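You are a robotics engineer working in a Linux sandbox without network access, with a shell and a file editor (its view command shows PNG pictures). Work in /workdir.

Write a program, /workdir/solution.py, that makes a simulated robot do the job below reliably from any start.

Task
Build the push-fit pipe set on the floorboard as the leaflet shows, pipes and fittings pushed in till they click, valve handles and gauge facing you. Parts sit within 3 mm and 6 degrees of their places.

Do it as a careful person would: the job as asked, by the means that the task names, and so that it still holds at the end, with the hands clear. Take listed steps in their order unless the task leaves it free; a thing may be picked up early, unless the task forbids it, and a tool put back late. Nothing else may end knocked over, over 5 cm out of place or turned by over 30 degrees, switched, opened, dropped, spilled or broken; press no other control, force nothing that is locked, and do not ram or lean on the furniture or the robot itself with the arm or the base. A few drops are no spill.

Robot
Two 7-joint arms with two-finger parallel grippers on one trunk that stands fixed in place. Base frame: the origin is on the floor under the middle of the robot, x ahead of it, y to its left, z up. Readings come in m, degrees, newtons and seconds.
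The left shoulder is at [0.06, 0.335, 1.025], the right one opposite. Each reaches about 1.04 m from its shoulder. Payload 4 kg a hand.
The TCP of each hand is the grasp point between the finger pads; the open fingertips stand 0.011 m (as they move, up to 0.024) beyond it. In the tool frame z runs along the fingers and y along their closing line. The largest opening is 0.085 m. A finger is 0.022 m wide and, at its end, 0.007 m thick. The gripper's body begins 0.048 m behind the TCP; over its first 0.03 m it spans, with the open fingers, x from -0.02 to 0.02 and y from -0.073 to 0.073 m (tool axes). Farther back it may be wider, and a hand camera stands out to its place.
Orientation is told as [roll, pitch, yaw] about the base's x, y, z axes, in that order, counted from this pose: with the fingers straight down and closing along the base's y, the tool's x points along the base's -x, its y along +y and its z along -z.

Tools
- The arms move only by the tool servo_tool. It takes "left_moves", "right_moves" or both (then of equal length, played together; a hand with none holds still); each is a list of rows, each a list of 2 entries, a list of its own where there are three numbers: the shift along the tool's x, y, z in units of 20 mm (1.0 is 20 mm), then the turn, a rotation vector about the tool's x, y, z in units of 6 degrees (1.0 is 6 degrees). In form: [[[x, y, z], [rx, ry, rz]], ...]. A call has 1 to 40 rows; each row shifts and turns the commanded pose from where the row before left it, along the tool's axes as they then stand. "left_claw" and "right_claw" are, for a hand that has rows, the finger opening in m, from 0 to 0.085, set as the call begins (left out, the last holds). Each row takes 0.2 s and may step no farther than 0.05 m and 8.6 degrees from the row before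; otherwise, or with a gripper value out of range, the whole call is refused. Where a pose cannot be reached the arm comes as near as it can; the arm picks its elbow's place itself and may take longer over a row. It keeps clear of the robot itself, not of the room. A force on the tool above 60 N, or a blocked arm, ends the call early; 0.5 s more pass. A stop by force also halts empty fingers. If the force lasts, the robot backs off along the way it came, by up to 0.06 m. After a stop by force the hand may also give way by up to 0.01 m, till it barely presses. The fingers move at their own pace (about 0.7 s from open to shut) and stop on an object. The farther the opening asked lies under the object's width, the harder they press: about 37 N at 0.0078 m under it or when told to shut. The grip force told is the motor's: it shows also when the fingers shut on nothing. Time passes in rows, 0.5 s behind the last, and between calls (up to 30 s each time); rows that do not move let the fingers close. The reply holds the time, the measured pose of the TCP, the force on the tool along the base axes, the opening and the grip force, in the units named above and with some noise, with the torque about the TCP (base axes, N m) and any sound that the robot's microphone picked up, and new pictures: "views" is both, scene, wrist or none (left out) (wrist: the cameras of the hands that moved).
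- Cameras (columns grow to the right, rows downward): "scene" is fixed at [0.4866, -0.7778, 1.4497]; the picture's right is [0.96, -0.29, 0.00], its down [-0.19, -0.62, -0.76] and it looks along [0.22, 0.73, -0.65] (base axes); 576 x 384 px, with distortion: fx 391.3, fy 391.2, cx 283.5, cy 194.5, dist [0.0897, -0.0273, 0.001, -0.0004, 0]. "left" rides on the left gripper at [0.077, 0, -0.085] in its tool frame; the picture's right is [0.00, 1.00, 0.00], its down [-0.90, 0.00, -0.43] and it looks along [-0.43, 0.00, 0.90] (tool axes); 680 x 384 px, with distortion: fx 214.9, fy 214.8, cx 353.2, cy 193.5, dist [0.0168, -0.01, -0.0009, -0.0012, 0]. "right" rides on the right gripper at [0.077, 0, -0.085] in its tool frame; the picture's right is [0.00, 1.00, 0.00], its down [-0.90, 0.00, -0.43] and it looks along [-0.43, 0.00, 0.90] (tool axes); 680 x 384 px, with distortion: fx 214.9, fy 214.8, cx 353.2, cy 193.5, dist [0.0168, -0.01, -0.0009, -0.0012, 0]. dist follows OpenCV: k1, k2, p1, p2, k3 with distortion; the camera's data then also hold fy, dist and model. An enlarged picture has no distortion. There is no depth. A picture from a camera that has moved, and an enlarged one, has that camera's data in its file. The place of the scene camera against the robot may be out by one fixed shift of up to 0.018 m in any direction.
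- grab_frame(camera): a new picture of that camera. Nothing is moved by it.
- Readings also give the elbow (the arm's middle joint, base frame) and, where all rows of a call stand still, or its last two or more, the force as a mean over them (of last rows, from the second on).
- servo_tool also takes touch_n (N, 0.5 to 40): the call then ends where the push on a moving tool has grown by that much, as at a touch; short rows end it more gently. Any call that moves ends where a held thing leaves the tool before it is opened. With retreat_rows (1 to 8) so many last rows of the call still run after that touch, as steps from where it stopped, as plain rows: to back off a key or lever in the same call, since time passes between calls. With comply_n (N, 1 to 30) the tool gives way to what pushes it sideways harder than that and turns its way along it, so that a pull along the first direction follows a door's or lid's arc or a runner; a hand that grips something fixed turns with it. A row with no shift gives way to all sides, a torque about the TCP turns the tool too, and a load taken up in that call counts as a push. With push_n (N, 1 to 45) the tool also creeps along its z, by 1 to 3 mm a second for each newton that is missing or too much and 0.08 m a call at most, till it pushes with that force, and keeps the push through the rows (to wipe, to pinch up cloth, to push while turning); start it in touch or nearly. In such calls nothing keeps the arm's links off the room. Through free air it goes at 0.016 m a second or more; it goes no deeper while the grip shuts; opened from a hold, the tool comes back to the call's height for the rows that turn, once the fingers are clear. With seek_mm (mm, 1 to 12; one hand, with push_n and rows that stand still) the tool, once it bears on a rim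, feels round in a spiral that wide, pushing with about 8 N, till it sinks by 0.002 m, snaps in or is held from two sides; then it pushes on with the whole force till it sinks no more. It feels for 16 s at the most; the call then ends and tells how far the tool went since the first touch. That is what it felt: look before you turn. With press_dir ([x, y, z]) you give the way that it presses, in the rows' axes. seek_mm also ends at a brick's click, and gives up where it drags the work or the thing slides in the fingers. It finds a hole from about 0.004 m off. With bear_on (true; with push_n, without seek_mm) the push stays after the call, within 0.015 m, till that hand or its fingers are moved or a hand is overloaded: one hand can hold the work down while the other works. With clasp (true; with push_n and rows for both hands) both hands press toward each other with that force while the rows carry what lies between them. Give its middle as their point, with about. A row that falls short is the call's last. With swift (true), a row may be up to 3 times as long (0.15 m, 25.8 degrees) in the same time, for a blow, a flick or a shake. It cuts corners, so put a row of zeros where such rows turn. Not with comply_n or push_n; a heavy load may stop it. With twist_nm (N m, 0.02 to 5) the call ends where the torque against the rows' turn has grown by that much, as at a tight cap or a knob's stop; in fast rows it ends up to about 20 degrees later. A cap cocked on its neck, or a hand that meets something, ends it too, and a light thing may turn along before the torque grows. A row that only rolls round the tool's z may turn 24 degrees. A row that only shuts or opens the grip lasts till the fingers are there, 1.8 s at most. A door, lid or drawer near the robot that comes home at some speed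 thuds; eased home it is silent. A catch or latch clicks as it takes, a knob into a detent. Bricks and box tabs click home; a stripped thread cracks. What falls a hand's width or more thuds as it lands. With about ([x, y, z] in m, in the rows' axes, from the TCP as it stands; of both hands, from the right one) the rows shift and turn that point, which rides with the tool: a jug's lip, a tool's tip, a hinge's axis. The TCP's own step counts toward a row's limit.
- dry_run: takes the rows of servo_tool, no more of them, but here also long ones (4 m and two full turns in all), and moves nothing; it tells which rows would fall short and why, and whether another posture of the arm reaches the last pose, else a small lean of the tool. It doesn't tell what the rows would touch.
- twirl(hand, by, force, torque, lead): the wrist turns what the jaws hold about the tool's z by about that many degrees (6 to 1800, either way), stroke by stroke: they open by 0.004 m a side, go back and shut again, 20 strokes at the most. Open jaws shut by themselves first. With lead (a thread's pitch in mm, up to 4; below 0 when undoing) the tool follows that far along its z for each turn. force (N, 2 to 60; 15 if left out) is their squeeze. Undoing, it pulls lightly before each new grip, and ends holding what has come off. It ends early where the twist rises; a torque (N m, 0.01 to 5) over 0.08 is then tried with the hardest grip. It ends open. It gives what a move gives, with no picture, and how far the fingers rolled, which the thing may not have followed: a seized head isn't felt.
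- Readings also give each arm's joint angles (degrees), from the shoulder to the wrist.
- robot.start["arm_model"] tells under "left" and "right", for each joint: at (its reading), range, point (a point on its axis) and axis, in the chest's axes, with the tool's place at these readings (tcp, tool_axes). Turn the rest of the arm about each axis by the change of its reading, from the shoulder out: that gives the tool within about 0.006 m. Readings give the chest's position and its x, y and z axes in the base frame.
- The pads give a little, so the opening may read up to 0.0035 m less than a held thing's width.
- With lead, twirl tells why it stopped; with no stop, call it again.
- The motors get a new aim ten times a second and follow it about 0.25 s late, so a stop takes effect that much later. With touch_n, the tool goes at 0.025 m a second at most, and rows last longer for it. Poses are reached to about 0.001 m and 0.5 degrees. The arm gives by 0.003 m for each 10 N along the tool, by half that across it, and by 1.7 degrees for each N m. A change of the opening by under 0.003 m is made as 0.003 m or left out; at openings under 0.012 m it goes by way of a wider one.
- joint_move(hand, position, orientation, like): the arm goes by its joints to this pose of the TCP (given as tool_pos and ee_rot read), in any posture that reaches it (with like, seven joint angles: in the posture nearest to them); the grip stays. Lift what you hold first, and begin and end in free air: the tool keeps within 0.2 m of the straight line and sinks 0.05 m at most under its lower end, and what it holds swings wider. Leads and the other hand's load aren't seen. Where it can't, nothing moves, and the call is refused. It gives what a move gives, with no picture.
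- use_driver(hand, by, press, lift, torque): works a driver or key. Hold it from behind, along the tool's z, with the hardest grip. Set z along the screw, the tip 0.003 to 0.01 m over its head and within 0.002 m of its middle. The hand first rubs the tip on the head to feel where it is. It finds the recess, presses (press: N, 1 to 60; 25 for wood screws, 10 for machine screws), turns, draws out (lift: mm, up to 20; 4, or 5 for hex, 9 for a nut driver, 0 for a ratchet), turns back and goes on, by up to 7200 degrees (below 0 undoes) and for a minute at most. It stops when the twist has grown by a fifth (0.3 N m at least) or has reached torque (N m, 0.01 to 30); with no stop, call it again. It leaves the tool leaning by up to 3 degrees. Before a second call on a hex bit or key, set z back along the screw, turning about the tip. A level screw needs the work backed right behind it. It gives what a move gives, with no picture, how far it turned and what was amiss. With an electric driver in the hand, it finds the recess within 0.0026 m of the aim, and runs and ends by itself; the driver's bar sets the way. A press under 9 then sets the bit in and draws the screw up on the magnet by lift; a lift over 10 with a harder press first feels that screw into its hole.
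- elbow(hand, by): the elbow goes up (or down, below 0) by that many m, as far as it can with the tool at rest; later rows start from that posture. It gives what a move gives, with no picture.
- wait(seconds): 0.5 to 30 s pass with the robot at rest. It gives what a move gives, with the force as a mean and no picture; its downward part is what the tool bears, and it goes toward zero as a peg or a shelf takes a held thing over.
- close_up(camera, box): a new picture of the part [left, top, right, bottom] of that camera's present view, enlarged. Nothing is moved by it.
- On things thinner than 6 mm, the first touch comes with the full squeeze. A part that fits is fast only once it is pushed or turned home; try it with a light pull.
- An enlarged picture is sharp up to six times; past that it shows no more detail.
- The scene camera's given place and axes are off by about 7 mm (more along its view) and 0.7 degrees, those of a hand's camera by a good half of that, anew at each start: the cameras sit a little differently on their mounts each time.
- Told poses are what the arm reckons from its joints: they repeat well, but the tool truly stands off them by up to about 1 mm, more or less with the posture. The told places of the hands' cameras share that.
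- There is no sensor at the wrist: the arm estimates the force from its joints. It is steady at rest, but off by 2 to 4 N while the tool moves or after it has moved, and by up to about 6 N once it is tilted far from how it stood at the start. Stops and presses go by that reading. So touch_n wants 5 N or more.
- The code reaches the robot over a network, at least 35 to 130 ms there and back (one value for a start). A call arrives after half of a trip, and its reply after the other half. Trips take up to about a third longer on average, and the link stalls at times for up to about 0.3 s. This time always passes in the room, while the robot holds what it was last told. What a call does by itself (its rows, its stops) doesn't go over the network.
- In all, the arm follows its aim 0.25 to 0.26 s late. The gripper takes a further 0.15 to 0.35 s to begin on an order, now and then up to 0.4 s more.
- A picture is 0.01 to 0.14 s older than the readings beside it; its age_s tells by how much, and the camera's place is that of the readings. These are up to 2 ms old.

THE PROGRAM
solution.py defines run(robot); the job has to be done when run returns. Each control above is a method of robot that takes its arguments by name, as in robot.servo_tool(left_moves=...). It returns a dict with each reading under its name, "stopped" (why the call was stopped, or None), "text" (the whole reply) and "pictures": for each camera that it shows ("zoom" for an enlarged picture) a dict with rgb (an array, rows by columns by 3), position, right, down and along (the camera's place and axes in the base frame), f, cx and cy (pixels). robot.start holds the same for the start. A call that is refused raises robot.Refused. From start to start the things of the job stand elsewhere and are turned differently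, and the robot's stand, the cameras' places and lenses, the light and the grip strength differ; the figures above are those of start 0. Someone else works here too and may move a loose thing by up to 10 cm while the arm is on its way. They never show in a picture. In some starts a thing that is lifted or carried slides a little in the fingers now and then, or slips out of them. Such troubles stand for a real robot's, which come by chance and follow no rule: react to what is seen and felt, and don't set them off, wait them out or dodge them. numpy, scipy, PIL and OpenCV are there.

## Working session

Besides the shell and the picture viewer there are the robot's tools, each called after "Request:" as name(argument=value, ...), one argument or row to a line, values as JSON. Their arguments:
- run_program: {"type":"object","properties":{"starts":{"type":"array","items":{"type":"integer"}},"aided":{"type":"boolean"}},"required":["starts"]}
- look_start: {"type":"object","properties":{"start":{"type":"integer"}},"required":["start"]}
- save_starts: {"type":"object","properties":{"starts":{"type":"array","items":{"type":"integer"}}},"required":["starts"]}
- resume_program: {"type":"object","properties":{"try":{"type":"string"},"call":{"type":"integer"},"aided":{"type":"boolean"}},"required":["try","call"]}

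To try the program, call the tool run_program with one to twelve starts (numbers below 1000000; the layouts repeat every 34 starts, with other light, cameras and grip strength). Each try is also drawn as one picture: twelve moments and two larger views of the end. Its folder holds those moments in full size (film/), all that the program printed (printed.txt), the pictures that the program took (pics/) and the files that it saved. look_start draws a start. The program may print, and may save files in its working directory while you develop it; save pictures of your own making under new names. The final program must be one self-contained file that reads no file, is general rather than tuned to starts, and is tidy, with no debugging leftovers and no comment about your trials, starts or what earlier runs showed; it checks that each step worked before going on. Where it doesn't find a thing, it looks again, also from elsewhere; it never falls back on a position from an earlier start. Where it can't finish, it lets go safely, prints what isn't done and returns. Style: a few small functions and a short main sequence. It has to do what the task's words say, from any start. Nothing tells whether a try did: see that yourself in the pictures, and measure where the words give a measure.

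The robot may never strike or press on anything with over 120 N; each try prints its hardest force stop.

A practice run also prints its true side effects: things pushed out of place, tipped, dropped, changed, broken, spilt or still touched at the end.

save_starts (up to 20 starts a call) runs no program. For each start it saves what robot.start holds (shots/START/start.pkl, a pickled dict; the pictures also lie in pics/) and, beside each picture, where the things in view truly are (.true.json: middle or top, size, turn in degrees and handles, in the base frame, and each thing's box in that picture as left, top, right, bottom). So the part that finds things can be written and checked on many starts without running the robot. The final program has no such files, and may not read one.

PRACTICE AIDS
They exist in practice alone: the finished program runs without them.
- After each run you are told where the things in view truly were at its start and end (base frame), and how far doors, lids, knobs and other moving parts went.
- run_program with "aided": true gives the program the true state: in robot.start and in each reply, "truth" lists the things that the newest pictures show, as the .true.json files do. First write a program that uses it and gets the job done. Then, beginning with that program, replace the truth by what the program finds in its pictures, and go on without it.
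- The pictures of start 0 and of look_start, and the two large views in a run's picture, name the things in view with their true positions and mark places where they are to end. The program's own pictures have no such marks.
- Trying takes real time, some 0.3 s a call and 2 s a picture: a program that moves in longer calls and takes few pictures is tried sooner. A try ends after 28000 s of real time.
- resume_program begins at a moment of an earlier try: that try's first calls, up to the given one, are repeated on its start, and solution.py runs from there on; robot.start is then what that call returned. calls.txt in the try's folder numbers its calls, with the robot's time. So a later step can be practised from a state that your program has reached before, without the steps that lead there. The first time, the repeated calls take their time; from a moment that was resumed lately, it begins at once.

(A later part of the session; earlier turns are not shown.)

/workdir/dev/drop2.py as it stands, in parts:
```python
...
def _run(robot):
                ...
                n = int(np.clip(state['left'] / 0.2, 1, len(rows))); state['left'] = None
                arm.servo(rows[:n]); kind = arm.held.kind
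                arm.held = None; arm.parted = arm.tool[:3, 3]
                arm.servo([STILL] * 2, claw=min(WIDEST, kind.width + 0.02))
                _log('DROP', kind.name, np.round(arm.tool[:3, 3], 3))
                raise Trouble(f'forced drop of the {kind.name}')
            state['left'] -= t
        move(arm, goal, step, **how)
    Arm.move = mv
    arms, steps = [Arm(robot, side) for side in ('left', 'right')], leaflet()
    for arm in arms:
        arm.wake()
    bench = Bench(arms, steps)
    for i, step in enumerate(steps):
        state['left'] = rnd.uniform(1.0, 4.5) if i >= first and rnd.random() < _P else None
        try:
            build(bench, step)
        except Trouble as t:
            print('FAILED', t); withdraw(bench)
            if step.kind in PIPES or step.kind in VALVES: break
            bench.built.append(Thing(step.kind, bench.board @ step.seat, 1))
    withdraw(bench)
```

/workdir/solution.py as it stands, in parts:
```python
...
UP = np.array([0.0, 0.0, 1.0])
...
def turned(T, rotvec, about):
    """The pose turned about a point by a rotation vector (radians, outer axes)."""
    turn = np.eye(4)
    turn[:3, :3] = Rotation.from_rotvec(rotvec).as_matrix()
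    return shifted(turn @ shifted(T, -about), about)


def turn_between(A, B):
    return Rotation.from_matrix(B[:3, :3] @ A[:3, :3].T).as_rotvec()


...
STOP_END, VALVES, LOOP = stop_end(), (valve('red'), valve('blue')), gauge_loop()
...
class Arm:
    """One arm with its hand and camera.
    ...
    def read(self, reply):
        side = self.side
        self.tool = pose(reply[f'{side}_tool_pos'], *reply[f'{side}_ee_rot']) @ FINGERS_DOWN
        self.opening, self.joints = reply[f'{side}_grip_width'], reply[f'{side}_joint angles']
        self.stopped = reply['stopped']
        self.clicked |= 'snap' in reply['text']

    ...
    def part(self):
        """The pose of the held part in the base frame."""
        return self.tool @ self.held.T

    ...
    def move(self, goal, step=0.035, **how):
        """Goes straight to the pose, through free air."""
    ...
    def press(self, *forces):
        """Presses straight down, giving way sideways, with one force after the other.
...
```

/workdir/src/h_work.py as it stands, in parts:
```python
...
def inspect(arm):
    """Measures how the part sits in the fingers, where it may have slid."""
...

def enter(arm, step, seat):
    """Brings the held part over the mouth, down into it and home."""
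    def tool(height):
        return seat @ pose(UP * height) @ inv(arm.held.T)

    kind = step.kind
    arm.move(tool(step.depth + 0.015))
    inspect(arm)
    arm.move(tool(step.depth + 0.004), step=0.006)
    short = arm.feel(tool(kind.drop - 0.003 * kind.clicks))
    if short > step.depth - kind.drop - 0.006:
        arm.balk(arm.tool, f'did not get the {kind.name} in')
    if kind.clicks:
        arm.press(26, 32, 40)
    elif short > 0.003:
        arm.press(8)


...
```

Request:
run_program(
  starts=[34,41],
  aided=true,
)

```text
start 34: the program ran to its end; ended at 639 s after 411 calls; force stops 0; side effects: none; picture: runs/023_start34/film.png
truly, at the start (base frame, m): thin pipe collar middle [0.705, 0.357, 0.745], turned -92.0 degrees; thin pipe insert middle [0.642, 0.267, 0.762], turned -90.0 degrees; wide pipe collar middle [0.597, -0.189, 0.745], turned -73.0 degrees; wide pipe insert middle [0.698, 0.197, 0.762], turned -90.0 degrees; wide pipe collar middle [0.57, 0.299, 0.745], turned -97.0 degrees; wide pipe insert middle [0.698, 0.267, 0.762], turned -90.0 degrees; thin pipe collar middle [0.662, -0.389, 0.745], turned -92.0 degrees; thin pipe insert middle [0.642, 0.197, 0.762], turned -90.0 degrees; thin red pipe middle [0.775, 0.225, 0.79], turned -90.0 degrees; push-fit stop end middle [0.773, -0.465, 0.755], turned -100.0 degrees; wide red pipe middle [0.835, 0.315, 0.802], turned -90.0 degrees; red service valve middle [0.74, -0.365, 0.776], turned -108.0 degrees; wide blue pipe middle [0.835, 0.225, 0.802], turned -90.0 degrees; blue service valve middle [0.698, -0.215, 0.776], turned -123.0 degrees; thin blue pipe middle [0.775, 0.315, 0.79], turned -90.0 degrees; push-fit stop end middle [0.734, -0.302, 0.755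], turned -88.0 degrees
truly, at the end (base frame, m): thin pipe collar middle [0.705, 0.087, 0.803], turned -107.0 degrees; thin pipe insert middle [0.705, -0.148, 0.84], turned -93.0 degrees; wide pipe collar middle [0.705, 0.012, 0.803], turned -74.0 degrees; wide pipe insert middle [0.705, 0.013, 0.864], turned -90.0 degrees; wide pipe collar middle [0.705, -0.074, 0.803], turned -98.0 degrees; wide pipe insert middle [0.705, -0.073, 0.864], turned -90.0 degrees; thin pipe collar middle [0.705, -0.148, 0.803], turned -77.0 degrees; thin pipe insert middle [0.705, 0.088, 0.84], turned -90.0 degrees; thin red pipe middle [0.705, 0.088, 0.808], turned -90.0 degrees; push-fit stop end middle [0.705, -0.148, 0.85], turned -100.0 degrees; wide red pipe middle [0.705, 0.013, 0.82], turned -90.0 degrees; red service valve middle [0.698, 0.011, 0.891], turned -77.0 degrees; wide blue pipe middle [0.705, -0.073, 0.82], turned -90.0 degrees; blue service valve middle [0.698, -0.073, 0.891], turned -90.0 degrees; thin blue pipe middle [0.705, -0.148, 0.808], turned -90.0 degrees; push-fit stop end middle [0.705, 0.088, 0.85], turned -28.0 degrees
[359] before TRUE off [  7.   2. -36.] tilt 0 yaw -77
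[360] turned TRUE off [  7.   2. -36.] tilt 0 yaw -77 [0.57, 0.4, 0.82] [4.0, -1.9, 3.5]
[361] turned TRUE off [  7.   2. -36.] tilt 0 yaw -77 [0.5, 0.3, 0.82] [4.9, -2.4, 2.1]
[362] turned TRUE off [  7.   2. -36.] tilt 0 yaw -77 [0.55, 0.03, 0.35] [1.4, -1.2, 4.1]
[365] after TRUE off [  7.   2. -36.] tilt 0 yaw -77
[411] the pipe set is built
[411] cpu 82 s

start 41: the program ran to its end; ended at 745 s after 461 calls; force stops 0; side effects: none; picture: runs/023_start41/film.png
truly, at the start (base frame, m): thin pipe collar middle [0.683, 0.325, 0.745], turned -93.0 degrees; thin pipe insert middle [0.642, 0.267, 0.762], turned -90.0 degrees; wide pipe collar middle [0.598, -0.259, 0.745], turned -65.0 degrees; wide pipe insert middle [0.698, 0.197, 0.762], turned -90.0 degrees; wide pipe collar middle [0.565, 0.368, 0.745], turned -81.0 degrees; wide pipe insert middle [0.698, 0.267, 0.762], turned -90.0 degrees; thin pipe collar middle [0.734, -0.239, 0.745], turned -85.0 degrees; thin pipe insert middle [0.642, 0.197, 0.762], turned -90.0 degrees; thin red pipe middle [0.775, 0.225, 0.79], turned -90.0 degrees; push-fit stop end middle [0.624, -0.391, 0.755], turned -103.0 degrees; wide red pipe middle [0.835, 0.315, 0.802], turned -90.0 degrees; red service valve middle [0.745, -0.328, 0.776], turned -108.0 degrees; wide blue pipe middle [0.835, 0.225, 0.802], turned -90.0 degrees; blue service valve middle [0.806, -0.17, 0.776], turned -86.0 degrees; thin blue pipe middle [0.775, 0.315, 0.79], turned -90.0 degrees; push-fit stop end middle [0.766, -0.425, 0.755], turned -85.0 degrees
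truly, at the end (base frame, m): thin pipe collar middle [0.705, -0.148, 0.803], turned -18.0 degrees; thin pipe insert middle [0.705, -0.148, 0.84], turned -90.0 degrees; wide pipe collar middle [0.704, 0.013, 0.803], turned -65.0 degrees; wide pipe insert middle [0.705, 0.013, 0.864], turned 8.0 degrees; wide pipe collar middle [0.705, -0.073, 0.803], turned -80.0 degrees; wide pipe insert middle [0.705, -0.073, 0.864], turned -86.0 degrees; thin pipe collar middle [0.705, 0.088, 0.803], turned -179.0 degrees; thin pipe insert middle [0.705, 0.088, 0.84], turned -90.0 degrees; thin red pipe middle [0.705, 0.088, 0.808], turned -88.0 degrees; push-fit stop end middle [0.705, 0.088, 0.85], turned -103.0 degrees; wide red pipe middle [0.705, 0.013, 0.82], turned -90.0 degrees; red service valve middle [0.698, 0.011, 0.891], turned -78.0 degrees; wide blue pipe middle [0.705, -0.073, 0.82], turned -105.0 degrees; blue service valve middle [0.698, -0.073, 0.891], turned -90.0 degrees; thin blue pipe middle [0.705, -0.148, 0.808], turned -90.0 degrees; push-fit stop end middle [0.705, -0.148, 0.85], turned -84.0 degrees
[243] the wide insert slipped out of the fingers
[411] before TRUE off [  7.   3. -36.] tilt 0 yaw -78
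[412] turned TRUE off [  7.   3. -36.] tilt 0 yaw -78 [-0.35, -0.44, 0.43] [2.5, 2.6, 0.9]
[413] turned TRUE off [  7.   3. -36.] tilt 0 yaw -78 [-0.07, -0.23, -0.03] [2.6, 1.2, 1.5]
[414] turned TRUE off [  7.   3. -36.] tilt 0 yaw -78 [-0.06, -0.45, 0.1] [1.1, 0.7, 2.5]
[417] after TRUE off [  7.   2. -36.] tilt 0 yaw -78
[461] the pipe set is built
[461] cpu 94 s
```

```bash
cd /workdir && awk '$1>=232 && $1<=315' runs/023_start41/log.txt; awk '$1>=365' runs/023_start34/log.txt
```

```text
 232    settle   0.96 d[-0.  -0.   0.2] r[-0.  0.  0.]
 235 wide insert at [698. 197. 761.] score 1.00 tilt 0: left direct cost 0.7 l25 y0 r-0
 238    pick     0.91 d[-0.3 -0.4  0.7] r[-0.  0. -0.]
 240    feel short 0.8  F[-0.8 -0.4  0.7] 
 241    fingers 21.3
 243 *** the wide insert slipped out of the fingers
 251    examine  0.28 wide insert seed [882. 203. 753.] at [875. 217. 768.] tilt 74 TRUE off [ 44. 152.  18.] tilt 84 yaw 37
 255    examine  0.32 wide insert seed [878. 227. 760.] at [880. 220. 752.] tilt 91 TRUE off [ 49. 155.   2.] tilt 84 yaw 37
 259    examine  0.85 wide insert seed [830.  67. 753.] at [831.  66. 750.] tilt 84 TRUE off [-0.  1. -0.] tilt 84 yaw 37
 259 wide insert at [831.  66. 750.] score 0.85 tilt 84: left RESCUE cost 21.2 l44 y-51 r15
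 262    pick     0.87 d[-0.4  0.1 -0. ] r[-0.  0.  0.]
 264    feel short 0.4  F[-1.  -0.2  0.2] 
 265    fingers 21.3
 266    set down at [593. 450. 741.] tilt 0 l-40 y-60 r-0
 270    inspect  0.69 d[ 0.8  0.2 -0.2] r[0.  0.4 0. ]
 272    feel short 3.6  F[-1.   0.4  5.9] foot[593.6 449.9 740.4]
 273    fingers 34.8
 282    examine  0.88 wide insert seed [593. 450. 760.] at [593. 450. 755.] tilt 2 TRUE off [-1. -0.  1.] tilt 0 yaw 4
 282 wide insert at [593. 450. 755.] score 0.88 tilt 2: left direct cost 0.7 l23 y-1 r-0
 284    pick     0.93 d[ 0.  -0.1 -0.8] r[-0.  0. -0.]
 286    feel short 0.4  F[-0.3 -0.7  0.1] 
 287    fingers 21.3
 291    inspect  0.77 d[ 0.  -0.  -0.4] r[-0.  -0.8  0. ]
 292    aim      0.91 d[-0.1 -0.5  0. ] r[0. 0. 0.]
 294    inspect  0.76 d[ 0.  -0.   0.1] r[-0.  -0.5 -0. ]
 296    feel short 0.7  F[-2.2  0.5 -1. ] foot[704.9  12.5 856.6]
 297    fingers 34.8
 299    settle   0.94 d[-0.2  0.6  0.3] r[-0.  0.  0.]
 305    examine  0.90 wide insert seed [698. 267. 761.] at [697. 267. 763.] tilt 1 TRUE off [-1.  0.  1.] tilt 0 yaw -90
 305 wide insert at [697. 267. 763.] score 0.90 tilt 1: left direct cost 0.9 l34 y-4 r0
 308    pick     0.99 d[-0.1 -0.1 -0.7] r[-0.  0. -0.]
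 310    feel short 0.4  F[-0.5 -0.7  0.7] 
 311    fingers 21.3
 315    inspect  0.81 d[0.  0.  0.1] r[-0.1  0.5  0. ]
 365    settle   0.78 d[ 0.2  0.2 -0.7] r[-0.   0.  -0.6]
 365 *** after TRUE off [  7.   2. -36.] tilt 0 yaw -77
 368 blue valve at [ 704. -218.  776.] score 0.80 tilt 0: right direct cost 5.6 l25 y-63 r-0
 371    pick     0.76 d[-0.2 -0.6 -0.2] r[-0.   0.   0.4]
 373    feel short 0.9  F[ 3.4 -1.4  0.7] 
 374    fingers 34.8
 378    inspect  0.71 d[0.  0.1 0.2] r[ 0.1 -0.5 -0.4]
 379    aim      0.97 d[0.1 0.4 0. ] r[ 0. -0.  0.]
 381    inspect  0.71 d[-0.1  0.   0. ] r[ 0.   0.6 -0.3]
 383    feel short 4.0  F[ 0.1 -2.4  5.1] foot[705.6 -73.  856.4]
 385    press clicks 1 F[ 4.6 -1.8  1.4] foot[706.  -73.1 852. ] 
 386    fingers 48.0
 388    settle   0.79 d[-0.5 -0.4 -0.5] r[ 0.   0.  -0.2]
 391 gauge loop at [ 825. -330.  800.] score 0.83 tilt 0: right direct cost 0.4 l35 y-0 r-0
 393    pick     0.81 d[-0.5 -0.   1.2] r[-0.  -0.   0.1]
 395    feel short 0.4  F[ 1.4 -2.1 -0.4] 
 396    fingers 42.8
 400    inspect  0.75 d[0.  0.  0.8] r[ 0.1 -0.1 -0. ]
 401    aim      0.75 d[-0.3 -0.3 -0.2] r[ 0.  -0.  -0.1]
 403    inspect  0.79 d[-0. -0. -0.] r[ 0.2  0.1 -0.1]
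 405    feel short 5.1  F[ 0.  -3.2  5.5] foot[705.1 -30.3 907.8]
 407    press clicks 1 F[ 5.1 -0.9  0.7] foot[706.7 -30.6 906. ] 
 408    fingers 56.8
 410    settle   0.85 d[ 0.1 -0.3  0. ] r[ 0.  -0.   0.1]
 411 *** the pipe set is built
 411 *** cpu 82 s
```

```bash
cd /workdir && python - <<'EOF'
p='/workdir/src/h_work.py'; s=open(p).read()
s=s.replace('''def enter(arm, step, seat):''','''def square_up(arm, seat):
    """Turns a valve that rests on its pipe to face front, since the click will lock it."""
    for _ in range(3):
        inspect(arm)
        askew = turn_between(arm.part, seat)[2]
        if abs(askew) < np.radians(1.5):
            return
        arm.move(turned(arm.tool, UP * askew, seat[:3, 3]))


def enter(arm, step, seat):''')
s=s.replace('''    if kind.clicks:
        arm.press(26, 32, 40)
''','''    if kind in VALVES and not arm.clicked:
        square_up(arm, seat)
    if kind.clicks:
        arm.press(26, 32, 40)
''')
open(p,'w').write(s)
p='/workdir/dev/drop2.py'; s=open(p).read()
s=s.replace("    Arm.move = mv\n","""    Arm.move = mv
    feel = Arm.feel
    def fl(arm, goal):
        if arm.held and arm.held.kind is VALVES[0] and _sys._getframe(1).f_code.co_name == 'enter':
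            goal = turned(goal, UP * np.radians(7), arm.part[:3, 3]); arm.move(turned(arm.tool, UP * np.radians(7), arm.part[:3, 3]))
        return feel(arm, goal)
    Arm.feel = fl
""")
open(p,'w').write(s)
EOF
cat src/*.py dev/hook.py dev/drop2.py > solution.py && python -c "exec(open('/workdir/solution.py').read())"
```

```text
(no output)
```

Request:
run_program(
  starts=[35,36,37,38,39,40],
  aided=true,
)

```text
start 35: the program ran to its end; ended at 1316 s after 751 calls; force stops 0; side effects: none; picture: runs/024_start35/film.png
truly, at the start (base frame, m): thin pipe collar middle [0.724, 0.35, 0.745], turned -92.0 degrees; thin pipe insert middle [0.642, 0.267, 0.762], turned -90.0 degrees; wide pipe collar middle [0.607, -0.241, 0.745], turned -116.0 degrees; wide pipe insert middle [0.698, 0.197, 0.762], turned -90.0 degrees; wide pipe collar middle [0.604, 0.325, 0.745], turned -92.0 degrees; wide pipe insert middle [0.698, 0.267, 0.762], turned -90.0 degrees; thin pipe collar middle [0.624, -0.323, 0.745], turned -84.0 degrees; thin pipe insert middle [0.642, 0.197, 0.762], turned -90.0 degrees; thin red pipe middle [0.775, 0.225, 0.79], turned -90.0 degrees; push-fit stop end middle [0.567, -0.338, 0.755], turned -64.0 degrees; wide red pipe middle [0.835, 0.315, 0.802], turned -90.0 degrees; red service valve middle [0.709, -0.34, 0.776], turned -64.0 degrees; wide blue pipe middle [0.835, 0.225, 0.802], turned -90.0 degrees; blue service valve middle [0.785, -0.175, 0.776], turned -104.0 degrees; thin blue pipe middle [0.775, 0.315, 0.79], turned -90.0 degrees; push-fit stop end middle [0.745, -0.46, 0.755], turned -70.0 degrees
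truly, at the end (base frame, m): thin pipe collar middle [0.705, 0.087, 0.803], turned -108.0 degrees; thin pipe insert middle [0.705, -0.148, 0.84], turned -135.0 degrees; wide pipe collar middle [0.705, 0.012, 0.803], turned -116.0 degrees; wide pipe insert middle [0.705, 0.013, 0.864], turned -90.0 degrees; wide pipe collar middle [0.704, -0.073, 0.803], turned -77.0 degrees; wide pipe insert middle [0.705, -0.073, 0.864], turned -64.0 degrees; thin pipe collar middle [0.705, -0.148, 0.803], turned -57.0 degrees; thin pipe insert middle [0.705, 0.088, 0.84], turned -90.0 degrees; thin red pipe middle [0.705, 0.088, 0.808], turned -107.0 degrees; push-fit stop end middle [0.705, 0.088, 0.85], turned -64.0 degrees; wide red pipe middle [0.705, 0.013, 0.82], turned -90.0 degrees; red service valve middle [0.697, 0.012, 0.892], turned 91.0 degrees; wide blue pipe middle [0.705, -0.073, 0.82], turned -90.0 degrees; blue service valve middle [0.785, -0.175, 0.776], turned -104.0 degrees; thin blue pipe middle [0.705, -0.148, 0.808], turned -127.0 degrees; push-fit stop end middle [0.705, -0.148, 0.85], turned -71.0 degrees
[112] the thin blue pipe slipped out of the fingers
[365] the thin insert slipped out of the fingers
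[475] forced drop of the red valve
[576] the red valve is not home
[750] FAILED the red valve could not be fitted
[751] cpu 290 s

start 36: the program ran to its end; ended at 970 s after 616 calls; force stops 0; side effects: none; picture: runs/024_start36/film.png
truly, at the start (base frame, m): thin pipe collar middle [0.698, 0.351, 0.745], turned -57.0 degrees; thin pipe insert middle [0.642, 0.267, 0.762], turned -90.0 degrees; wide pipe collar middle [0.578, -0.237, 0.745], turned -116.0 degrees; wide pipe insert middle [0.698, 0.197, 0.762], turned -90.0 degrees; wide pipe collar middle [0.555, 0.378, 0.745], turned -88.0 degrees; wide pipe insert middle [0.698, 0.267, 0.762], turned -90.0 degrees; thin pipe collar middle [0.624, -0.37, 0.745], turned -98.0 degrees; thin pipe insert middle [0.642, 0.197, 0.762], turned -90.0 degrees; thin red pipe middle [0.775, 0.225, 0.79], turned -90.0 degrees; push-fit stop end middle [0.556, -0.351, 0.755], turned -89.0 degrees; wide red pipe middle [0.835, 0.315, 0.802], turned -90.0 degrees; red service valve middle [0.762, -0.319, 0.776], turned -78.0 degrees; wide blue pipe middle [0.835, 0.225, 0.802], turned -90.0 degrees; blue service valve middle [0.772, -0.162, 0.776], turned -87.0 degrees; thin blue pipe middle [0.775, 0.315, 0.79], turned -90.0 degrees; push-fit stop end middle [0.687, -0.301, 0.755], turned -61.0 degrees
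truly, at the end (base frame, m): thin pipe collar middle [0.705, 0.088, 0.803], turned -73.0 degrees; wide pipe collar middle [0.705, 0.012, 0.803], turned -114.0 degrees; wide pipe insert middle [0.705, 0.012, 0.864], turned -93.0 degrees; wide pipe collar middle [0.706, -0.073, 0.803], turned -81.0 degrees; thin pipe collar middle [0.705, -0.149, 0.803], turned -83.0 degrees; thin pipe insert middle [0.705, 0.088, 0.84], turned -91.0 degrees; push-fit stop end middle [0.705, -0.148, 0.85], turned 133.0 degrees; wide red pipe middle [0.705, 0.013, 0.82], turned -90.0 degrees; red service valve middle [0.698, 0.013, 0.891], turned -92.0 degrees; wide blue pipe middle [0.705, -0.073, 0.82], turned -90.0 degrees; blue service valve middle [0.698, -0.073, 0.891], turned -90.0 degrees; thin blue pipe middle [0.705, -0.148, 0.808], turned -82.0 degrees; push-fit stop end middle [0.705, 0.088, 0.85], turned -62.0 degrees; copper test loop middle [0.705, -0.031, 0.961], turned -90.0 degrees
[158] the wide collar slipped out of the fingers
[305] the thin insert slipped out of the fingers
[414] forced drop of the stop end
[477] forced drop of the red valve
[563] forced drop of the blue valve
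[616] cpu 145 s

start 37: the program ran to its end; ended at 1216 s after 745 calls; force stops 0; side effects: none; picture: runs/024_start37/film.png
truly, at the start (base frame, m): thin pipe collar middle [0.58, 0.281, 0.745], turned -114.0 degrees; thin pipe insert middle [0.642, 0.267, 0.762], turned -90.0 degrees; wide pipe collar middle [0.564, -0.185, 0.745], turned -77.0 degrees; wide pipe insert middle [0.698, 0.197, 0.762], turned -90.0 degrees; wide pipe collar middle [0.757, 0.394, 0.745], turned -88.0 degrees; wide pipe insert middle [0.698, 0.267, 0.762], turned -90.0 degrees; thin pipe collar middle [0.641, -0.273, 0.745], turned -58.0 degrees; thin pipe insert middle [0.642, 0.197, 0.762], turned -90.0 degrees; thin red pipe middle [0.775, 0.225, 0.79], turned -90.0 degrees; push-fit stop end middle [0.559, -0.303, 0.755], turned -117.0 degrees; wide red pipe middle [0.835, 0.315, 0.802], turned -90.0 degrees; red service valve middle [0.827, -0.216, 0.776], turned -78.0 degrees; wide blue pipe middle [0.835, 0.225, 0.802], turned -90.0 degrees; blue service valve middle [0.728, -0.278, 0.776], turned -109.0 degrees; thin blue pipe middle [0.775, 0.315, 0.79], turned -90.0 degrees; push-fit stop end middle [0.662, -0.408, 0.755], turned -119.0 degrees
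truly, at the end (base frame, m): thin pipe collar middle [0.705, 0.088, 0.803], turned -119.0 degrees; thin pipe insert middle [0.705, -0.148, 0.84], turned -102.0 degrees; wide pipe collar middle [0.705, 0.013, 0.803], turned -77.0 degrees; wide pipe insert middle [0.778, 0.186, 0.75], turned -55.0 degrees; wide pipe collar middle [0.705, -0.073, 0.803], turned -88.0 degrees; wide pipe insert middle [0.705, 0.013, 0.864], turned -109.0 degrees; thin pipe collar middle [0.705, -0.148, 0.803], turned 159.0 degrees; thin pipe insert middle [0.705, 0.088, 0.84], turned -85.0 degrees; thin red pipe middle [0.705, 0.088, 0.808], turned -90.0 degrees; push-fit stop end middle [0.705, 0.088, 0.85], turned -117.0 degrees; wide red pipe middle [0.705, 0.013, 0.82], turned -90.0 degrees; red service valve middle [0.698, 0.013, 0.891], turned -90.0 degrees; wide blue pipe middle [0.705, -0.073, 0.82], turned -90.0 degrees; blue service valve middle [0.698, -0.073, 0.891], turned -90.0 degrees; thin blue pipe middle [0.705, -0.148, 0.808], turned -90.0 degrees; push-fit stop end middle [0.705, -0.148, 0.85], turned -119.0 degrees
[133] forced drop of the thin collar
[219] forced drop of the thin collar
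[230] the right hand does not see the thin collar where it was
[264] the right hand does not see the thin collar where it was
[303] forced drop of the thin insert
[342] forced drop of the wide insert
[355] the left hand met something on its way to the wide insert
[376] the left hand did not get the wide insert in
[402] the left hand met something on its way to the wide insert
[418] the left hand met something on its way to the wide insert
[430] the left hand met something on its way to the wide insert
[442] the left hand met something on its way to the wide insert
[455] the left hand does not reach [0.78 0.19 0.9 ]
[466] the left hand met something on its way to the wide insert
[479] the left hand met something on its way to the wide insert
[495] the left hand met something on its way to the wide insert
[496] the left hand does not reach [0.77 0.19 0.88]
[511] the left hand met something on its way to the wide insert
[527] the left hand met something on its way to the wide insert
[540] the left hand does not reach [0.78 0.18 0.89]
[552] the right hand does not reach [0.79 0.18 0.93]
[564] the left hand met something on its way to the wide insert
[580] the left hand met something on its way to the wide insert
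[580] FAILED the wide insert could not be fitted
[692] forced drop of the blue valve
[745] cpu 283 s

start 38: the program ran to its end; ended at 1002 s after 610 calls; force stops 0; side effects: none; picture: runs/024_start38/film.png
truly, at the start (base frame, m): thin pipe collar middle [0.704, 0.325, 0.745], turned -110.0 degrees; thin pipe insert middle [0.642, 0.267, 0.762], turned -90.0 degrees; wide pipe collar middle [0.631, -0.196, 0.745], turned -72.0 degrees; wide pipe insert middle [0.698, 0.197, 0.762], turned -90.0 degrees; wide pipe collar middle [0.617, 0.331, 0.745], turned -102.0 degrees; wide pipe insert middle [0.698, 0.267, 0.762], turned -90.0 degrees; thin pipe collar middle [0.626, -0.373, 0.745], turned -84.0 degrees; thin pipe insert middle [0.642, 0.197, 0.762], turned -90.0 degrees; thin red pipe middle [0.775, 0.225, 0.79], turned -90.0 degrees; push-fit stop end middle [0.551, -0.437, 0.755], turned -97.0 degrees; wide red pipe middle [0.835, 0.315, 0.802], turned -90.0 degrees; red service valve middle [0.699, -0.318, 0.776], turned -77.0 degrees; wide blue pipe middle [0.835, 0.225, 0.802], turned -90.0 degrees; blue service valve middle [0.737, -0.255, 0.776], turned -79.0 degrees; thin blue pipe middle [0.775, 0.315, 0.79], turned -90.0 degrees; push-fit stop end middle [0.703, -0.448, 0.755], turned -109.0 degrees
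truly, at the end (base frame, m): thin pipe collar middle [0.705, 0.088, 0.803], turned -149.0 degrees; thin pipe insert middle [0.705, -0.148, 0.84], turned -101.0 degrees; wide pipe collar middle [0.705, 0.013, 0.803], turned -73.0 degrees; wide pipe insert middle [0.705, 0.013, 0.864], turned -90.0 degrees; wide pipe collar middle [0.705, -0.073, 0.803], turned 127.0 degrees; wide pipe insert middle [0.705, -0.073, 0.864], turned -90.0 degrees; thin pipe collar middle [0.705, -0.148, 0.803], turned -61.0 degrees; thin pipe insert middle [0.705, 0.088, 0.84], turned -91.0 degrees; thin red pipe middle [0.705, 0.088, 0.808], turned -90.0 degrees; push-fit stop end middle [0.705, -0.148, 0.85], turned -10.0 degrees; wide red pipe middle [0.705, 0.013, 0.82], turned -90.0 degrees; red service valve middle [0.698, 0.013, 0.891], turned -89.0 degrees; wide blue pipe middle [0.705, -0.073, 0.82], turned -90.0 degrees; blue service valve middle [0.698, -0.073, 0.891], turned -90.0 degrees; thin blue pipe middle [0.705, -0.148, 0.808], turned -90.0 degrees; push-fit stop end middle [0.705, 0.088, 0.85], turned -108.0 degrees
[134] forced drop of the thin collar
[196] forced drop of the wide collar
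[261] forced drop of the thin collar
[301] forced drop of the thin insert
[427] forced drop of the stop end
[492] forced drop of the red valve
[582] forced drop of the gauge loop
[610] cpu 143 s

start 39: the program ran to its end; ended at 846 s after 533 calls; force stops 0; side effects: none; picture: runs/024_start39/film.png
truly, at the start (base frame, m): thin pipe collar middle [0.639, 0.324, 0.745], turned -89.0 degrees; thin pipe insert middle [0.642, 0.267, 0.762], turned -90.0 degrees; wide pipe collar middle [0.624, -0.25, 0.745], turned -81.0 degrees; wide pipe insert middle [0.698, 0.197, 0.762], turned -90.0 degrees; wide pipe collar middle [0.617, 0.402, 0.745], turned -110.0 degrees; wide pipe insert middle [0.698, 0.267, 0.762], turned -90.0 degrees; thin pipe collar middle [0.703, -0.393, 0.745], turned -103.0 degrees; thin pipe insert middle [0.642, 0.197, 0.762], turned -90.0 degrees; thin red pipe middle [0.775, 0.225, 0.79], turned -90.0 degrees; push-fit stop end middle [0.548, -0.441, 0.755], turned -77.0 degrees; wide red pipe middle [0.835, 0.315, 0.802], turned -90.0 degrees; red service valve middle [0.76, -0.332, 0.776], turned -85.0 degrees; wide blue pipe middle [0.835, 0.225, 0.802], turned -90.0 degrees; blue service valve middle [0.766, -0.216, 0.776], turned -88.0 degrees; thin blue pipe middle [0.775, 0.315, 0.79], turned -90.0 degrees; push-fit stop end middle [0.686, -0.329, 0.755], turned -78.0 degrees
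truly, at the end (base frame, m): thin pipe collar middle [0.705, -0.148, 0.803], turned -14.0 degrees; thin pipe insert middle [0.705, -0.148, 0.84], turned -101.0 degrees; wide pipe collar middle [0.705, 0.013, 0.803], turned -80.0 degrees; wide pipe insert middle [0.705, 0.013, 0.864], turned -93.0 degrees; wide pipe collar middle [0.705, -0.074, 0.803], turned -109.0 degrees; wide pipe insert middle [0.705, -0.073, 0.864], turned -89.0 degrees; thin pipe collar middle [0.705, 0.088, 0.803], turned -117.0 degrees; thin pipe insert middle [0.705, 0.088, 0.84], turned -79.0 degrees; thin red pipe middle [0.705, 0.088, 0.808], turned -90.0 degrees; push-fit stop end middle [0.705, -0.148, 0.85], turned -76.0 degrees; wide red pipe middle [0.705, 0.013, 0.82], turned -90.0 degrees; red service valve middle [0.698, 0.013, 0.891], turned -89.0 degrees; wide blue pipe middle [0.705, -0.073, 0.82], turned -90.0 degrees; blue service valve middle [0.698, -0.073, 0.891], turned -90.0 degrees; thin blue pipe middle [0.705, -0.148, 0.808], turned -90.0 degrees; push-fit stop end middle [0.705, 0.088, 0.85], turned -77.0 degrees
[225] forced drop of the thin insert
[305] forced drop of the thin insert
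[421] forced drop of the blue valve
[504] forced drop of the gauge loop
[533] cpu 129 s

start 40: the program ran to its end; ended at 1588 s after 953 calls; force stops 0; side effects: none; picture: runs/024_start40/film.png
truly, at the start (base frame, m): thin pipe collar middle [0.715, 0.331, 0.745], turned -127.0 degrees; thin pipe insert middle [0.642, 0.267, 0.762], turned -90.0 degrees; wide pipe collar middle [0.741, -0.24, 0.745], turned -92.0 degrees; wide pipe insert middle [0.698, 0.197, 0.762], turned -90.0 degrees; wide pipe collar middle [0.565, 0.29, 0.745], turned -85.0 degrees; wide pipe insert middle [0.698, 0.267, 0.762], turned -90.0 degrees; thin pipe collar middle [0.609, -0.239, 0.745], turned -72.0 degrees; thin pipe insert middle [0.642, 0.197, 0.762], turned -90.0 degrees; thin red pipe middle [0.775, 0.225, 0.79], turned -90.0 degrees; push-fit stop end middle [0.665, -0.393, 0.755], turned -58.0 degrees; wide red pipe middle [0.835, 0.315, 0.802], turned -90.0 degrees; red service valve middle [0.741, -0.362, 0.776], turned -90.0 degrees; wide blue pipe middle [0.835, 0.225, 0.802], turned -90.0 degrees; blue service valve middle [0.809, -0.152, 0.776], turned -85.0 degrees; thin blue pipe middle [0.775, 0.315, 0.79], turned -90.0 degrees; push-fit stop end middle [0.739, -0.465, 0.755], turned -104.0 degrees
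truly, at the end (base frame, m): thin pipe collar middle [0.705, -0.149, 0.803], turned -79.0 degrees; wide pipe collar middle [0.705, 0.013, 0.803], turned -167.0 degrees; wide pipe insert middle [0.699, 0.2, 0.762], turned -138.0 degrees; wide pipe collar middle [0.705, -0.074, 0.803], turned -84.0 degrees; thin pipe collar middle [0.705, 0.088, 0.803], turned -85.0 degrees; thin pipe insert middle [0.705, 0.088, 0.84], turned -89.0 degrees; push-fit stop end middle [0.705, 0.088, 0.85], turned -58.0 degrees; wide red pipe middle [0.705, 0.013, 0.82], turned -90.0 degrees; red service valve middle [0.698, 0.013, 0.891], turned -90.0 degrees; wide blue pipe middle [0.705, -0.073, 0.82], turned -90.0 degrees; blue service valve middle [0.698, -0.073, 0.891], turned -90.0 degrees; thin blue pipe middle [0.705, -0.148, 0.808], turned -90.0 degrees; push-fit stop end middle [0.705, -0.148, 0.85], turned -102.0 degrees; copper test loop middle [0.705, -0.031, 0.961], turned -90.0 degrees
[44] forced drop of the thin red pipe
[61] the thin red pipe slipped out of the fingers
[248] the thin collar slipped out of the fingers
[389] the left hand does not see the wide insert where it was
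[395] the left hand does not see the wide insert where it was
[401] the left hand does not see the wide insert where it was
[408] the right hand does not see the wide insert where it was
[415] the left hand does not see the wide insert where it was
[421] the left hand does not see the wide insert where it was
[428] the left hand does not see the wide insert where it was
[434] the left hand does not see the wide insert where it was
[440] the left hand does not see the wide insert where it was
[447] the right hand does not see the wide insert where it was
[454] the left hand does not see the wide insert where it was
[506] the right hand does not see the wide insert where it was
[611] the left hand does not see the wide insert where it was
[618] the left hand does not see the wide insert where it was
[624] the left hand does not see the wide insert where it was
[624] FAILED the wide insert could not be fitted
[684] forced drop of the stop end
[785] forced drop of the red valve
[852] forced drop of the blue valve
[953] cpu 283 s
```

```bash
cd /workdir && awk '$1>=465 && $1<=620' runs/024_start35/log.txt
```

```text
 467 red valve at [ 715. -336.  775.] score 0.79 tilt 0: right direct cost 1.0 l25 y31 r0
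 469    pick     0.76 d[-0.3 -0.3  0.2] r[ 0.  0. -5.]
 471    feel short 1.1  F[-0.3  1.1 -0.7] 
 472    fingers 34.7
 475 DROP red valve [ 0.713 -0.338  0.967]
 475 *** forced drop of the red valve
 483    examine  0.83 red valve seed [ 742. -262.  746.] at [ 736. -270.  758.] tilt 90 TRUE off [ 4. -3.  3.] tilt 90 yaw 140 (7s)
 483 red valve at [ 736. -270.  758.] score 0.83 tilt 90: right RESCUE cost 32.7 l-10 y50 r14
 486    pick     0.78 d[0.4 0.9 0. ] r[0.  0.  1.8]
 488    feel short 0.9  F[1.1 2.3 0. ] 
 489    fingers 34.4
 490    set down at [ 594. -330.  760.] tilt 0 l80 y75 r0
 494    inspect  0.71 d[ 0.6  0.3 -0.1] r[-0.2  0.6  1.5]
 496    feel short 13.9 touch F[-1.   3.5  1.2] foot[ 594.5 -330.4  769.4]
 497    fingers 48.0
 507    examine  0.68 red valve seed [ 642. -410.  767.] at [ 638. -408.  776.] tilt 0 TRUE off [-7.  1. -0.] tilt 180 yaw -98 (7s)
 507 red valve at [ 638. -408.  776.] score 0.68 tilt 0: right RESCUE cost 14.8 l20 y55 r0
 509    pick     0.56 d[ 0.3  0.8 -1. ] r[-0.   0.   1.3]
 511    feel short 0.9  F[1.  1.4 1.7] 
 512    fingers 34.7
 513    set down at [ 594. -330.  741.] tilt 0 l20 y-90 r0
 516    inspect  0.55 d[-0.  -0.1  0.3] r[-0.3 -0.1  1.7]
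 518    feel short 1.5  F[-0.3  2.8  2.4] foot[ 594.3 -329.6  738.6]
 519    fingers 48.0
 528    examine  0.70 red valve seed [ 598. -330.  774.] at [ 594. -330.  776.] tilt 0 TRUE off [ 6.  3. -0.] tilt 180 yaw 116 (6s)
 528 red valve at [ 594. -330.  776.] score 0.70 tilt 0: right direct cost 0.9 l25 y25 r0
 530    pick     0.63 d[-0.8  0.  -1.3] r[0.  0.  0.6]
 532    feel short 0.6  F[-0.1  1.1  1.2] 
 533    fingers 34.7
 537    inspect  0.63 d[-0.2  0.1  0.7] r[-0.  -0.5  0.1]
 538    aim      0.98 d[ 0.2  0.4 -0. ] r[ 0. -0. -0.]
 540    inspect  0.62 d[-0.1  0.  -0.1] r[0.3 0.2 0.1]
 543    feel short 2.8 touch F[-1.5  0.1  3. ] foot[705.   13.9 855.4]
 544    inspect  0.61 d[ 0.  -0.   0.1] r[-0.   0.  -0.1]
 546    inspect  0.61 d[-0.  0. -0.] r[-0.   0.3 -0. ]
 550    press clicks 0 F[2.9 3.4 3.5] foot[704.7  12.8 840.4] 
 551    fingers 48.3
 553    settle   0.64 d[-1.5 -0.6  0.5] r[-0.  -0.   0.3]
 555    feel short 9.8 touch F[-1.6  0.2  1.9] 
 559    press clicks 0 F[0.  2.4 3.5]  
 561    settle   0.64 d[ 0.6 -0.4 -1.3] r[0.  0.  0.9]
 563    feel short 11.7 touch F[-0.9  1.2  4.6] 
 567    press clicks 0 F[-1.4  1.   4.2]  
 569    settle   0.59 d[-0.6 -0.9 -1.6] r[ 0.  -0.   0.8]
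 571    feel short 11.8 touch F[0.3 2.7 0.3] 
 575    press clicks 0 F[1.9 2.8 4. ]  
 576 *** the red valve is not home
 585    examine  0.27 red valve seed [750.  46. 837.] at [713.  22. 826.] tilt 7 TRUE off [ 16.  10. -66.] tilt 180 yaw 91 (6s)
 589    examine  0.00 red valve seed [790.  70. 788.] at [767. 104. 764.] tilt 9 TRUE off [  70.   92. -128.] tilt 180 yaw 91 (5s)
 594    examine  0.00 red valve seed [754. -66. 746.] at [721. -79. 761.] tilt 7 TRUE off [  24.  -91. -131.] tilt 180 yaw 91 (5s)
 598    examine  0.18 red valve seed [730. -26. 823.] at [709.  -3. 784.] tilt 11 TRUE off [  12.  -15. -108.] tilt 180 yaw 91 (5s)
 603    examine  0.00 red valve seed [830.  94. 746.] at [810.  81. 715.] tilt 7 TRUE off [ 113.   69. -177.] tilt 180 yaw 91 (6s)
```

```bash
cd /workdir && awk '$1>=217 && $1<=480' runs/024_start37/log.txt | cut -c1-150
```

```text
 219 DROP thin collar [ 0.639 -0.272  0.871]
 219 *** forced drop of the thin collar
 227    examine  0.76 thin collar seed [ 630. -246.  795.] at [ 638. -242.  746.] tilt 177 TRUE off [ 0. -1.  1.] tilt 180 yaw 65
 227 thin collar at [ 638. -242.  746.] score 0.76 tilt 177: right RESCUE cost 24.6 l-39 y-96 r-3 (8s)
 230    pick     0.43 d[-0.6 -1.9 -1.3] r[-0.  0.  0.]
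 230 *** the right hand does not see the thin collar where it was
 237    examine  0.83 thin collar seed [ 639. -242.  746.] at [ 638. -242.  746.] tilt 180 TRUE off [-0. -1.  1.] tilt 180 yaw 65
 237 thin collar at [ 638. -242.  746.] score 0.83 tilt 180: right RESCUE cost 28.0 l70 y-24 r0 (12s)
 240    pick     0.93 d[ 0.2  0.2 -0.1] r[-0. -0. -0.]
 242    feel short 1.6  F[ 1.5 -1.1  3.9] 
 243    fingers 40.7
 244    set down at [ 685. -505.  760.] tilt 70 l-40 y75 r-0
 248    inspect  0.86 d[-0.1  0.   0.2] r[-0.1 -0.1 -0. ]
 250    feel short 3.8  F[-0.1  1.   7. ] foot[ 685.4 -505.2  759.6]
 251    fingers 54.0
 261    examine  0.80 thin collar seed [ 678. -490.  774.] at [ 688. -493.  745.] tilt 0 TRUE off [-0. -0. -0.] tilt 0 yaw 151
 261 thin collar at [ 688. -493.  745.] score 0.80 tilt 0: right direct cost 1.4 l25 y4 r0
 264    pick     0.03 d[ 4.5 -3.3 -0. ] r[-0.  0. -0.]
 264 *** the right hand does not see the thin collar where it was
 271    examine  0.71 thin collar seed [ 611. -463.  744.] at [ 610. -463.  745.] tilt 0 TRUE off [-1.  0.  0.] tilt 0 yaw 149
 271 thin collar at [ 610. -463.  745.] score 0.71 tilt 0: right direct cost 1.8 l45 y-10 r0
 274    pick     0.84 d[-0.1 -0.   0.5] r[ 0.  0. -0.]
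 276    feel short 0.4  F[-0.4 -2.1  1.4] 
 277    fingers 40.5
 282    inspect  0.85 d[-0.2  0.1 -0.1] r[ 0.1 -0.2  0. ]
 283    aim      0.95 d[ 0.4 -0.5 -0. ] r[-0.  0.  0.]
 285    inspect  0.83 d[ 0. -0.  0.] r[ 0.1 -0.5  0. ]
 287    feel short 0.8  F[ 0.8 -1.1  2.6] foot[ 705.1 -147.9  798.2]
 288    fingers 54.0
 290    settle   0.72 d[0.1 0.4 0.7] r[ 0. -0.  0.]
 294 thin insert at [642. 197. 762.] score 0.99 tilt 0: left direct cost 0.7 l25 y-0 r0
 297    pick     0.90 d[-0.4 -0.3  0.6] r[-0.  0.  0.]
 299    feel short 0.5  F[ 1.2 -0.6  1.1] 
 300    fingers 14.4
 303 DROP thin insert [0.639 0.197 0.915]
 303 *** forced drop of the thin insert
 311    examine  0.88 thin insert seed [643. 198. 767.] at [642. 197. 763.] tilt 0 TRUE off [ 1. -0.  1.] tilt 0 yaw -89
 311 thin insert at [642. 197. 763.] score 0.88 tilt 0: left direct cost 0.9 l25 y-4 r-0
 314    pick     0.91 d[-0.3  0.1 -0.3] r[-0.  0.  0.]
 316    feel short 0.6  F[ 1.7 -0.1  0.1] 
 317    fingers 14.4
 321    inspect  0.62 d[-0.  -0.  -0.6] r[ 0.   0.9 -0. ]
 322    aim      0.92 d[-0.1 -0.3  0. ] r[-0.  0. -0.]
 324    inspect  0.65 d[-0.1  0.  -0.2] r[ 0.  1. -0.]
 326    feel short 0.8  F[0.8 1.8 0.7] foot[704.5  88.3 832.7]
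 327    fingers 27.6
 329    settle   0.97 d[-0.6  0.1  0.8] r[-0.  0.  0.]
 332 wide insert at [699. 197. 761.] score 1.00 tilt 0: left direct cost 0.7 l25 y0 r-0
 335    pick     0.90 d[-0.7 -0.4  0.9] r[-0.  0. -0.]
 337    feel short 1.1  F[1.3 0.6 0.9] 
 338    fingers 21.1
 342 DROP wide insert [0.688 0.166 0.94 ]
 342 *** forced drop of the wide insert
 350    examine  0.77 wide insert seed [779. 186. 753.] at [778. 186. 750.] tilt 84 TRUE off [ 0.  0. -0.] tilt 84 yaw -55
 350 wide insert at [778. 186. 750.] score 0.77 tilt 84: left RESCUE cost 65.0 l26 y8 r-15 (6s)
 353    pick     0.88 d[-0.3 -0.4  0.2] r[-0.  0. -0.]
 355    feel short 13.9 touch F[1.1 2.  2.4] 
 355 *** the left hand met something on its way to the wide insert
 362    examine  0.91 wide insert seed [698. 268. 761.] at [697. 267. 763.] tilt 2 TRUE off [-1.  0.  1.] tilt 0 yaw -90
 362 wide insert at [697. 267. 763.] score 0.91 tilt 2: left direct cost 0.9 l23 y-15 r0
 364    pick     0.96 d[-0.1  0.1 -0.7] r[ 0.  0. -0.]
 366    feel short 1.2  F[1.2 0.  0.9] 
 367    fingers 21.1
 371    inspect  0.75 d[-0.2 -0.  -0.4] r[-0.   0.8  0. ]
 372    aim      0.99 d[ 0.1 -0.3  0. ] r[-0.  0.  0.]
 374    inspect  0.76 d[-0.1 -0.  -0.2] r[-0.   0.7 -0. ]
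 376    feel short 17.9 touch F[1.4 0.7 1.9] foot[705.4  12.2 874.9]
 376 *** the left hand did not get the wide insert in
 379    inspect  0.79 d[ 0.1 -0.  -0.3] r[-0.  -2.2 -0. ]
 380    aim      0.96 d[ 0.  -0.3  0.1] r[-0. -0. -0.]
 382    inspect  0.78 d[ 0.1 -0.   0.2] r[-0. -1. -0.]
 384    feel short 0.8  F[ 0.5 -0.6  0.3] foot[704.3  13.  856.5]
 385    fingers 34.9
 387    settle   0.93 d[-0.1  0.5  0.4] r[ 0.  0. -0.]
 397    examine  0.76 wide insert seed [779. 186. 746.] at [778. 186. 749.] tilt 84 TRUE off [ 0.  0. -1.] tilt 84 yaw -55
 397 wide insert at [778. 186. 749.] score 0.76 tilt 84: left RESCUE cost 63.9 l26 y8 r-15 (5s)
 400    pick     0.90 d[-1.2 -0.1 -0.2] r[-0.  0.  0.]
 402    feel short 13.9 touch F[2.7 0.1 2.7] 
 402 *** the left hand met something on its way to the wide insert
 413    examine  0.77 wide insert seed [779. 186. 746.] at [778. 187. 750.] tilt 84 TRUE off [ 0.  1. -0.] tilt 84 yaw -55
 413 wide insert at [778. 187. 750.] score 0.77 tilt 84: left RESCUE cost 68.5 l16 y6 r0 (7s)
 416    pick     0.89 d[-0.2 -0.4 -0. ] r[-0.  0.  0.]
 418    feel short 19.2 touch F[0.9 1.7 1.6] 
 418 *** the left hand met something on its way to the wide insert
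 425    examine  0.73 wide insert seed [769. 184. 761.] at [778. 187. 749.] tilt 85 TRUE off [ 0.  1. -1.] tilt 84 yaw -55
 425 wide insert at [778. 187. 749.] score 0.73 tilt 85: left RESCUE cost 72.6 l25 y7 r-15 (6s)
 428    pick     0.83 d[-0.7 -0.2 -0.1] r[-0. -0. -0.]
 430    feel short 14.4 touch F[1.9 0.  3.1] 
 430 *** the left hand met something on its way to the wide insert
 437    examine  0.76 wide insert seed [769. 184. 761.] at [778. 186. 750.] tilt 84 TRUE off [-0.  0.  0.] tilt 84 yaw -55
 437 wide insert at [778. 186. 750.] score 0.76 tilt 84: left RESCUE cost 69.6 l46 y5 r15 (5s)
 440    pick     0.72 d[-0.2  0.3 -0.2] r[0. 0. 0.]
 442    feel short 26.4 touch F[1.9 0.7 1.7] 
 442 *** the left hand met something on its way to the wide insert
 454    examine  0.73 wide insert seed [779. 186. 746.] at [778. 187. 748.] tilt 84 TRUE off [ 0.  1. -2.] tilt 84 yaw -55
 454 wide insert at [778. 187. 748.] score 0.73 tilt 84: left RESCUE cost 77.0 l-4 y5 r15 (7s)
 455 *** the left hand does not reach [0.78 0.19 0.9 ]
 461    examine  0.76 wide insert seed [769. 184. 762.] at [778. 186. 750.] tilt 85 TRUE off [ 0.  0. -0.] tilt 84 yaw -55
 461 wide insert at [778. 186. 750.] score 0.76 tilt 85: left RESCUE cost 74.2 l46 y5 r15 (7s)
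 464    pick     0.78 d[-0.3  0.4 -0.3] r[ 0.  0. -0.]
 466    feel short 26.2 touch F[0.9 1.8 3.4] 
 466 *** the left hand met something on its way to the wide insert
 474    examine  0.72 wide insert seed [769. 184. 762.] at [778. 186. 749.] tilt 86 TRUE off [ 0.  0. -1.] tilt 84 yaw -55 (3s)
 474 wide insert at [778. 186. 749.] score 0.72 tilt 86: left RESCUE cost 76.4 l25 y7 r-15 (8s)
 477    pick     0.83 d[-0.8 -0.  -0.4] r[-0. -0. -0.]
 479    feel short 14.7 touch F[1.4 1.1 2.6] 
 479 *** the left hand met something on its way to the wide insert
```

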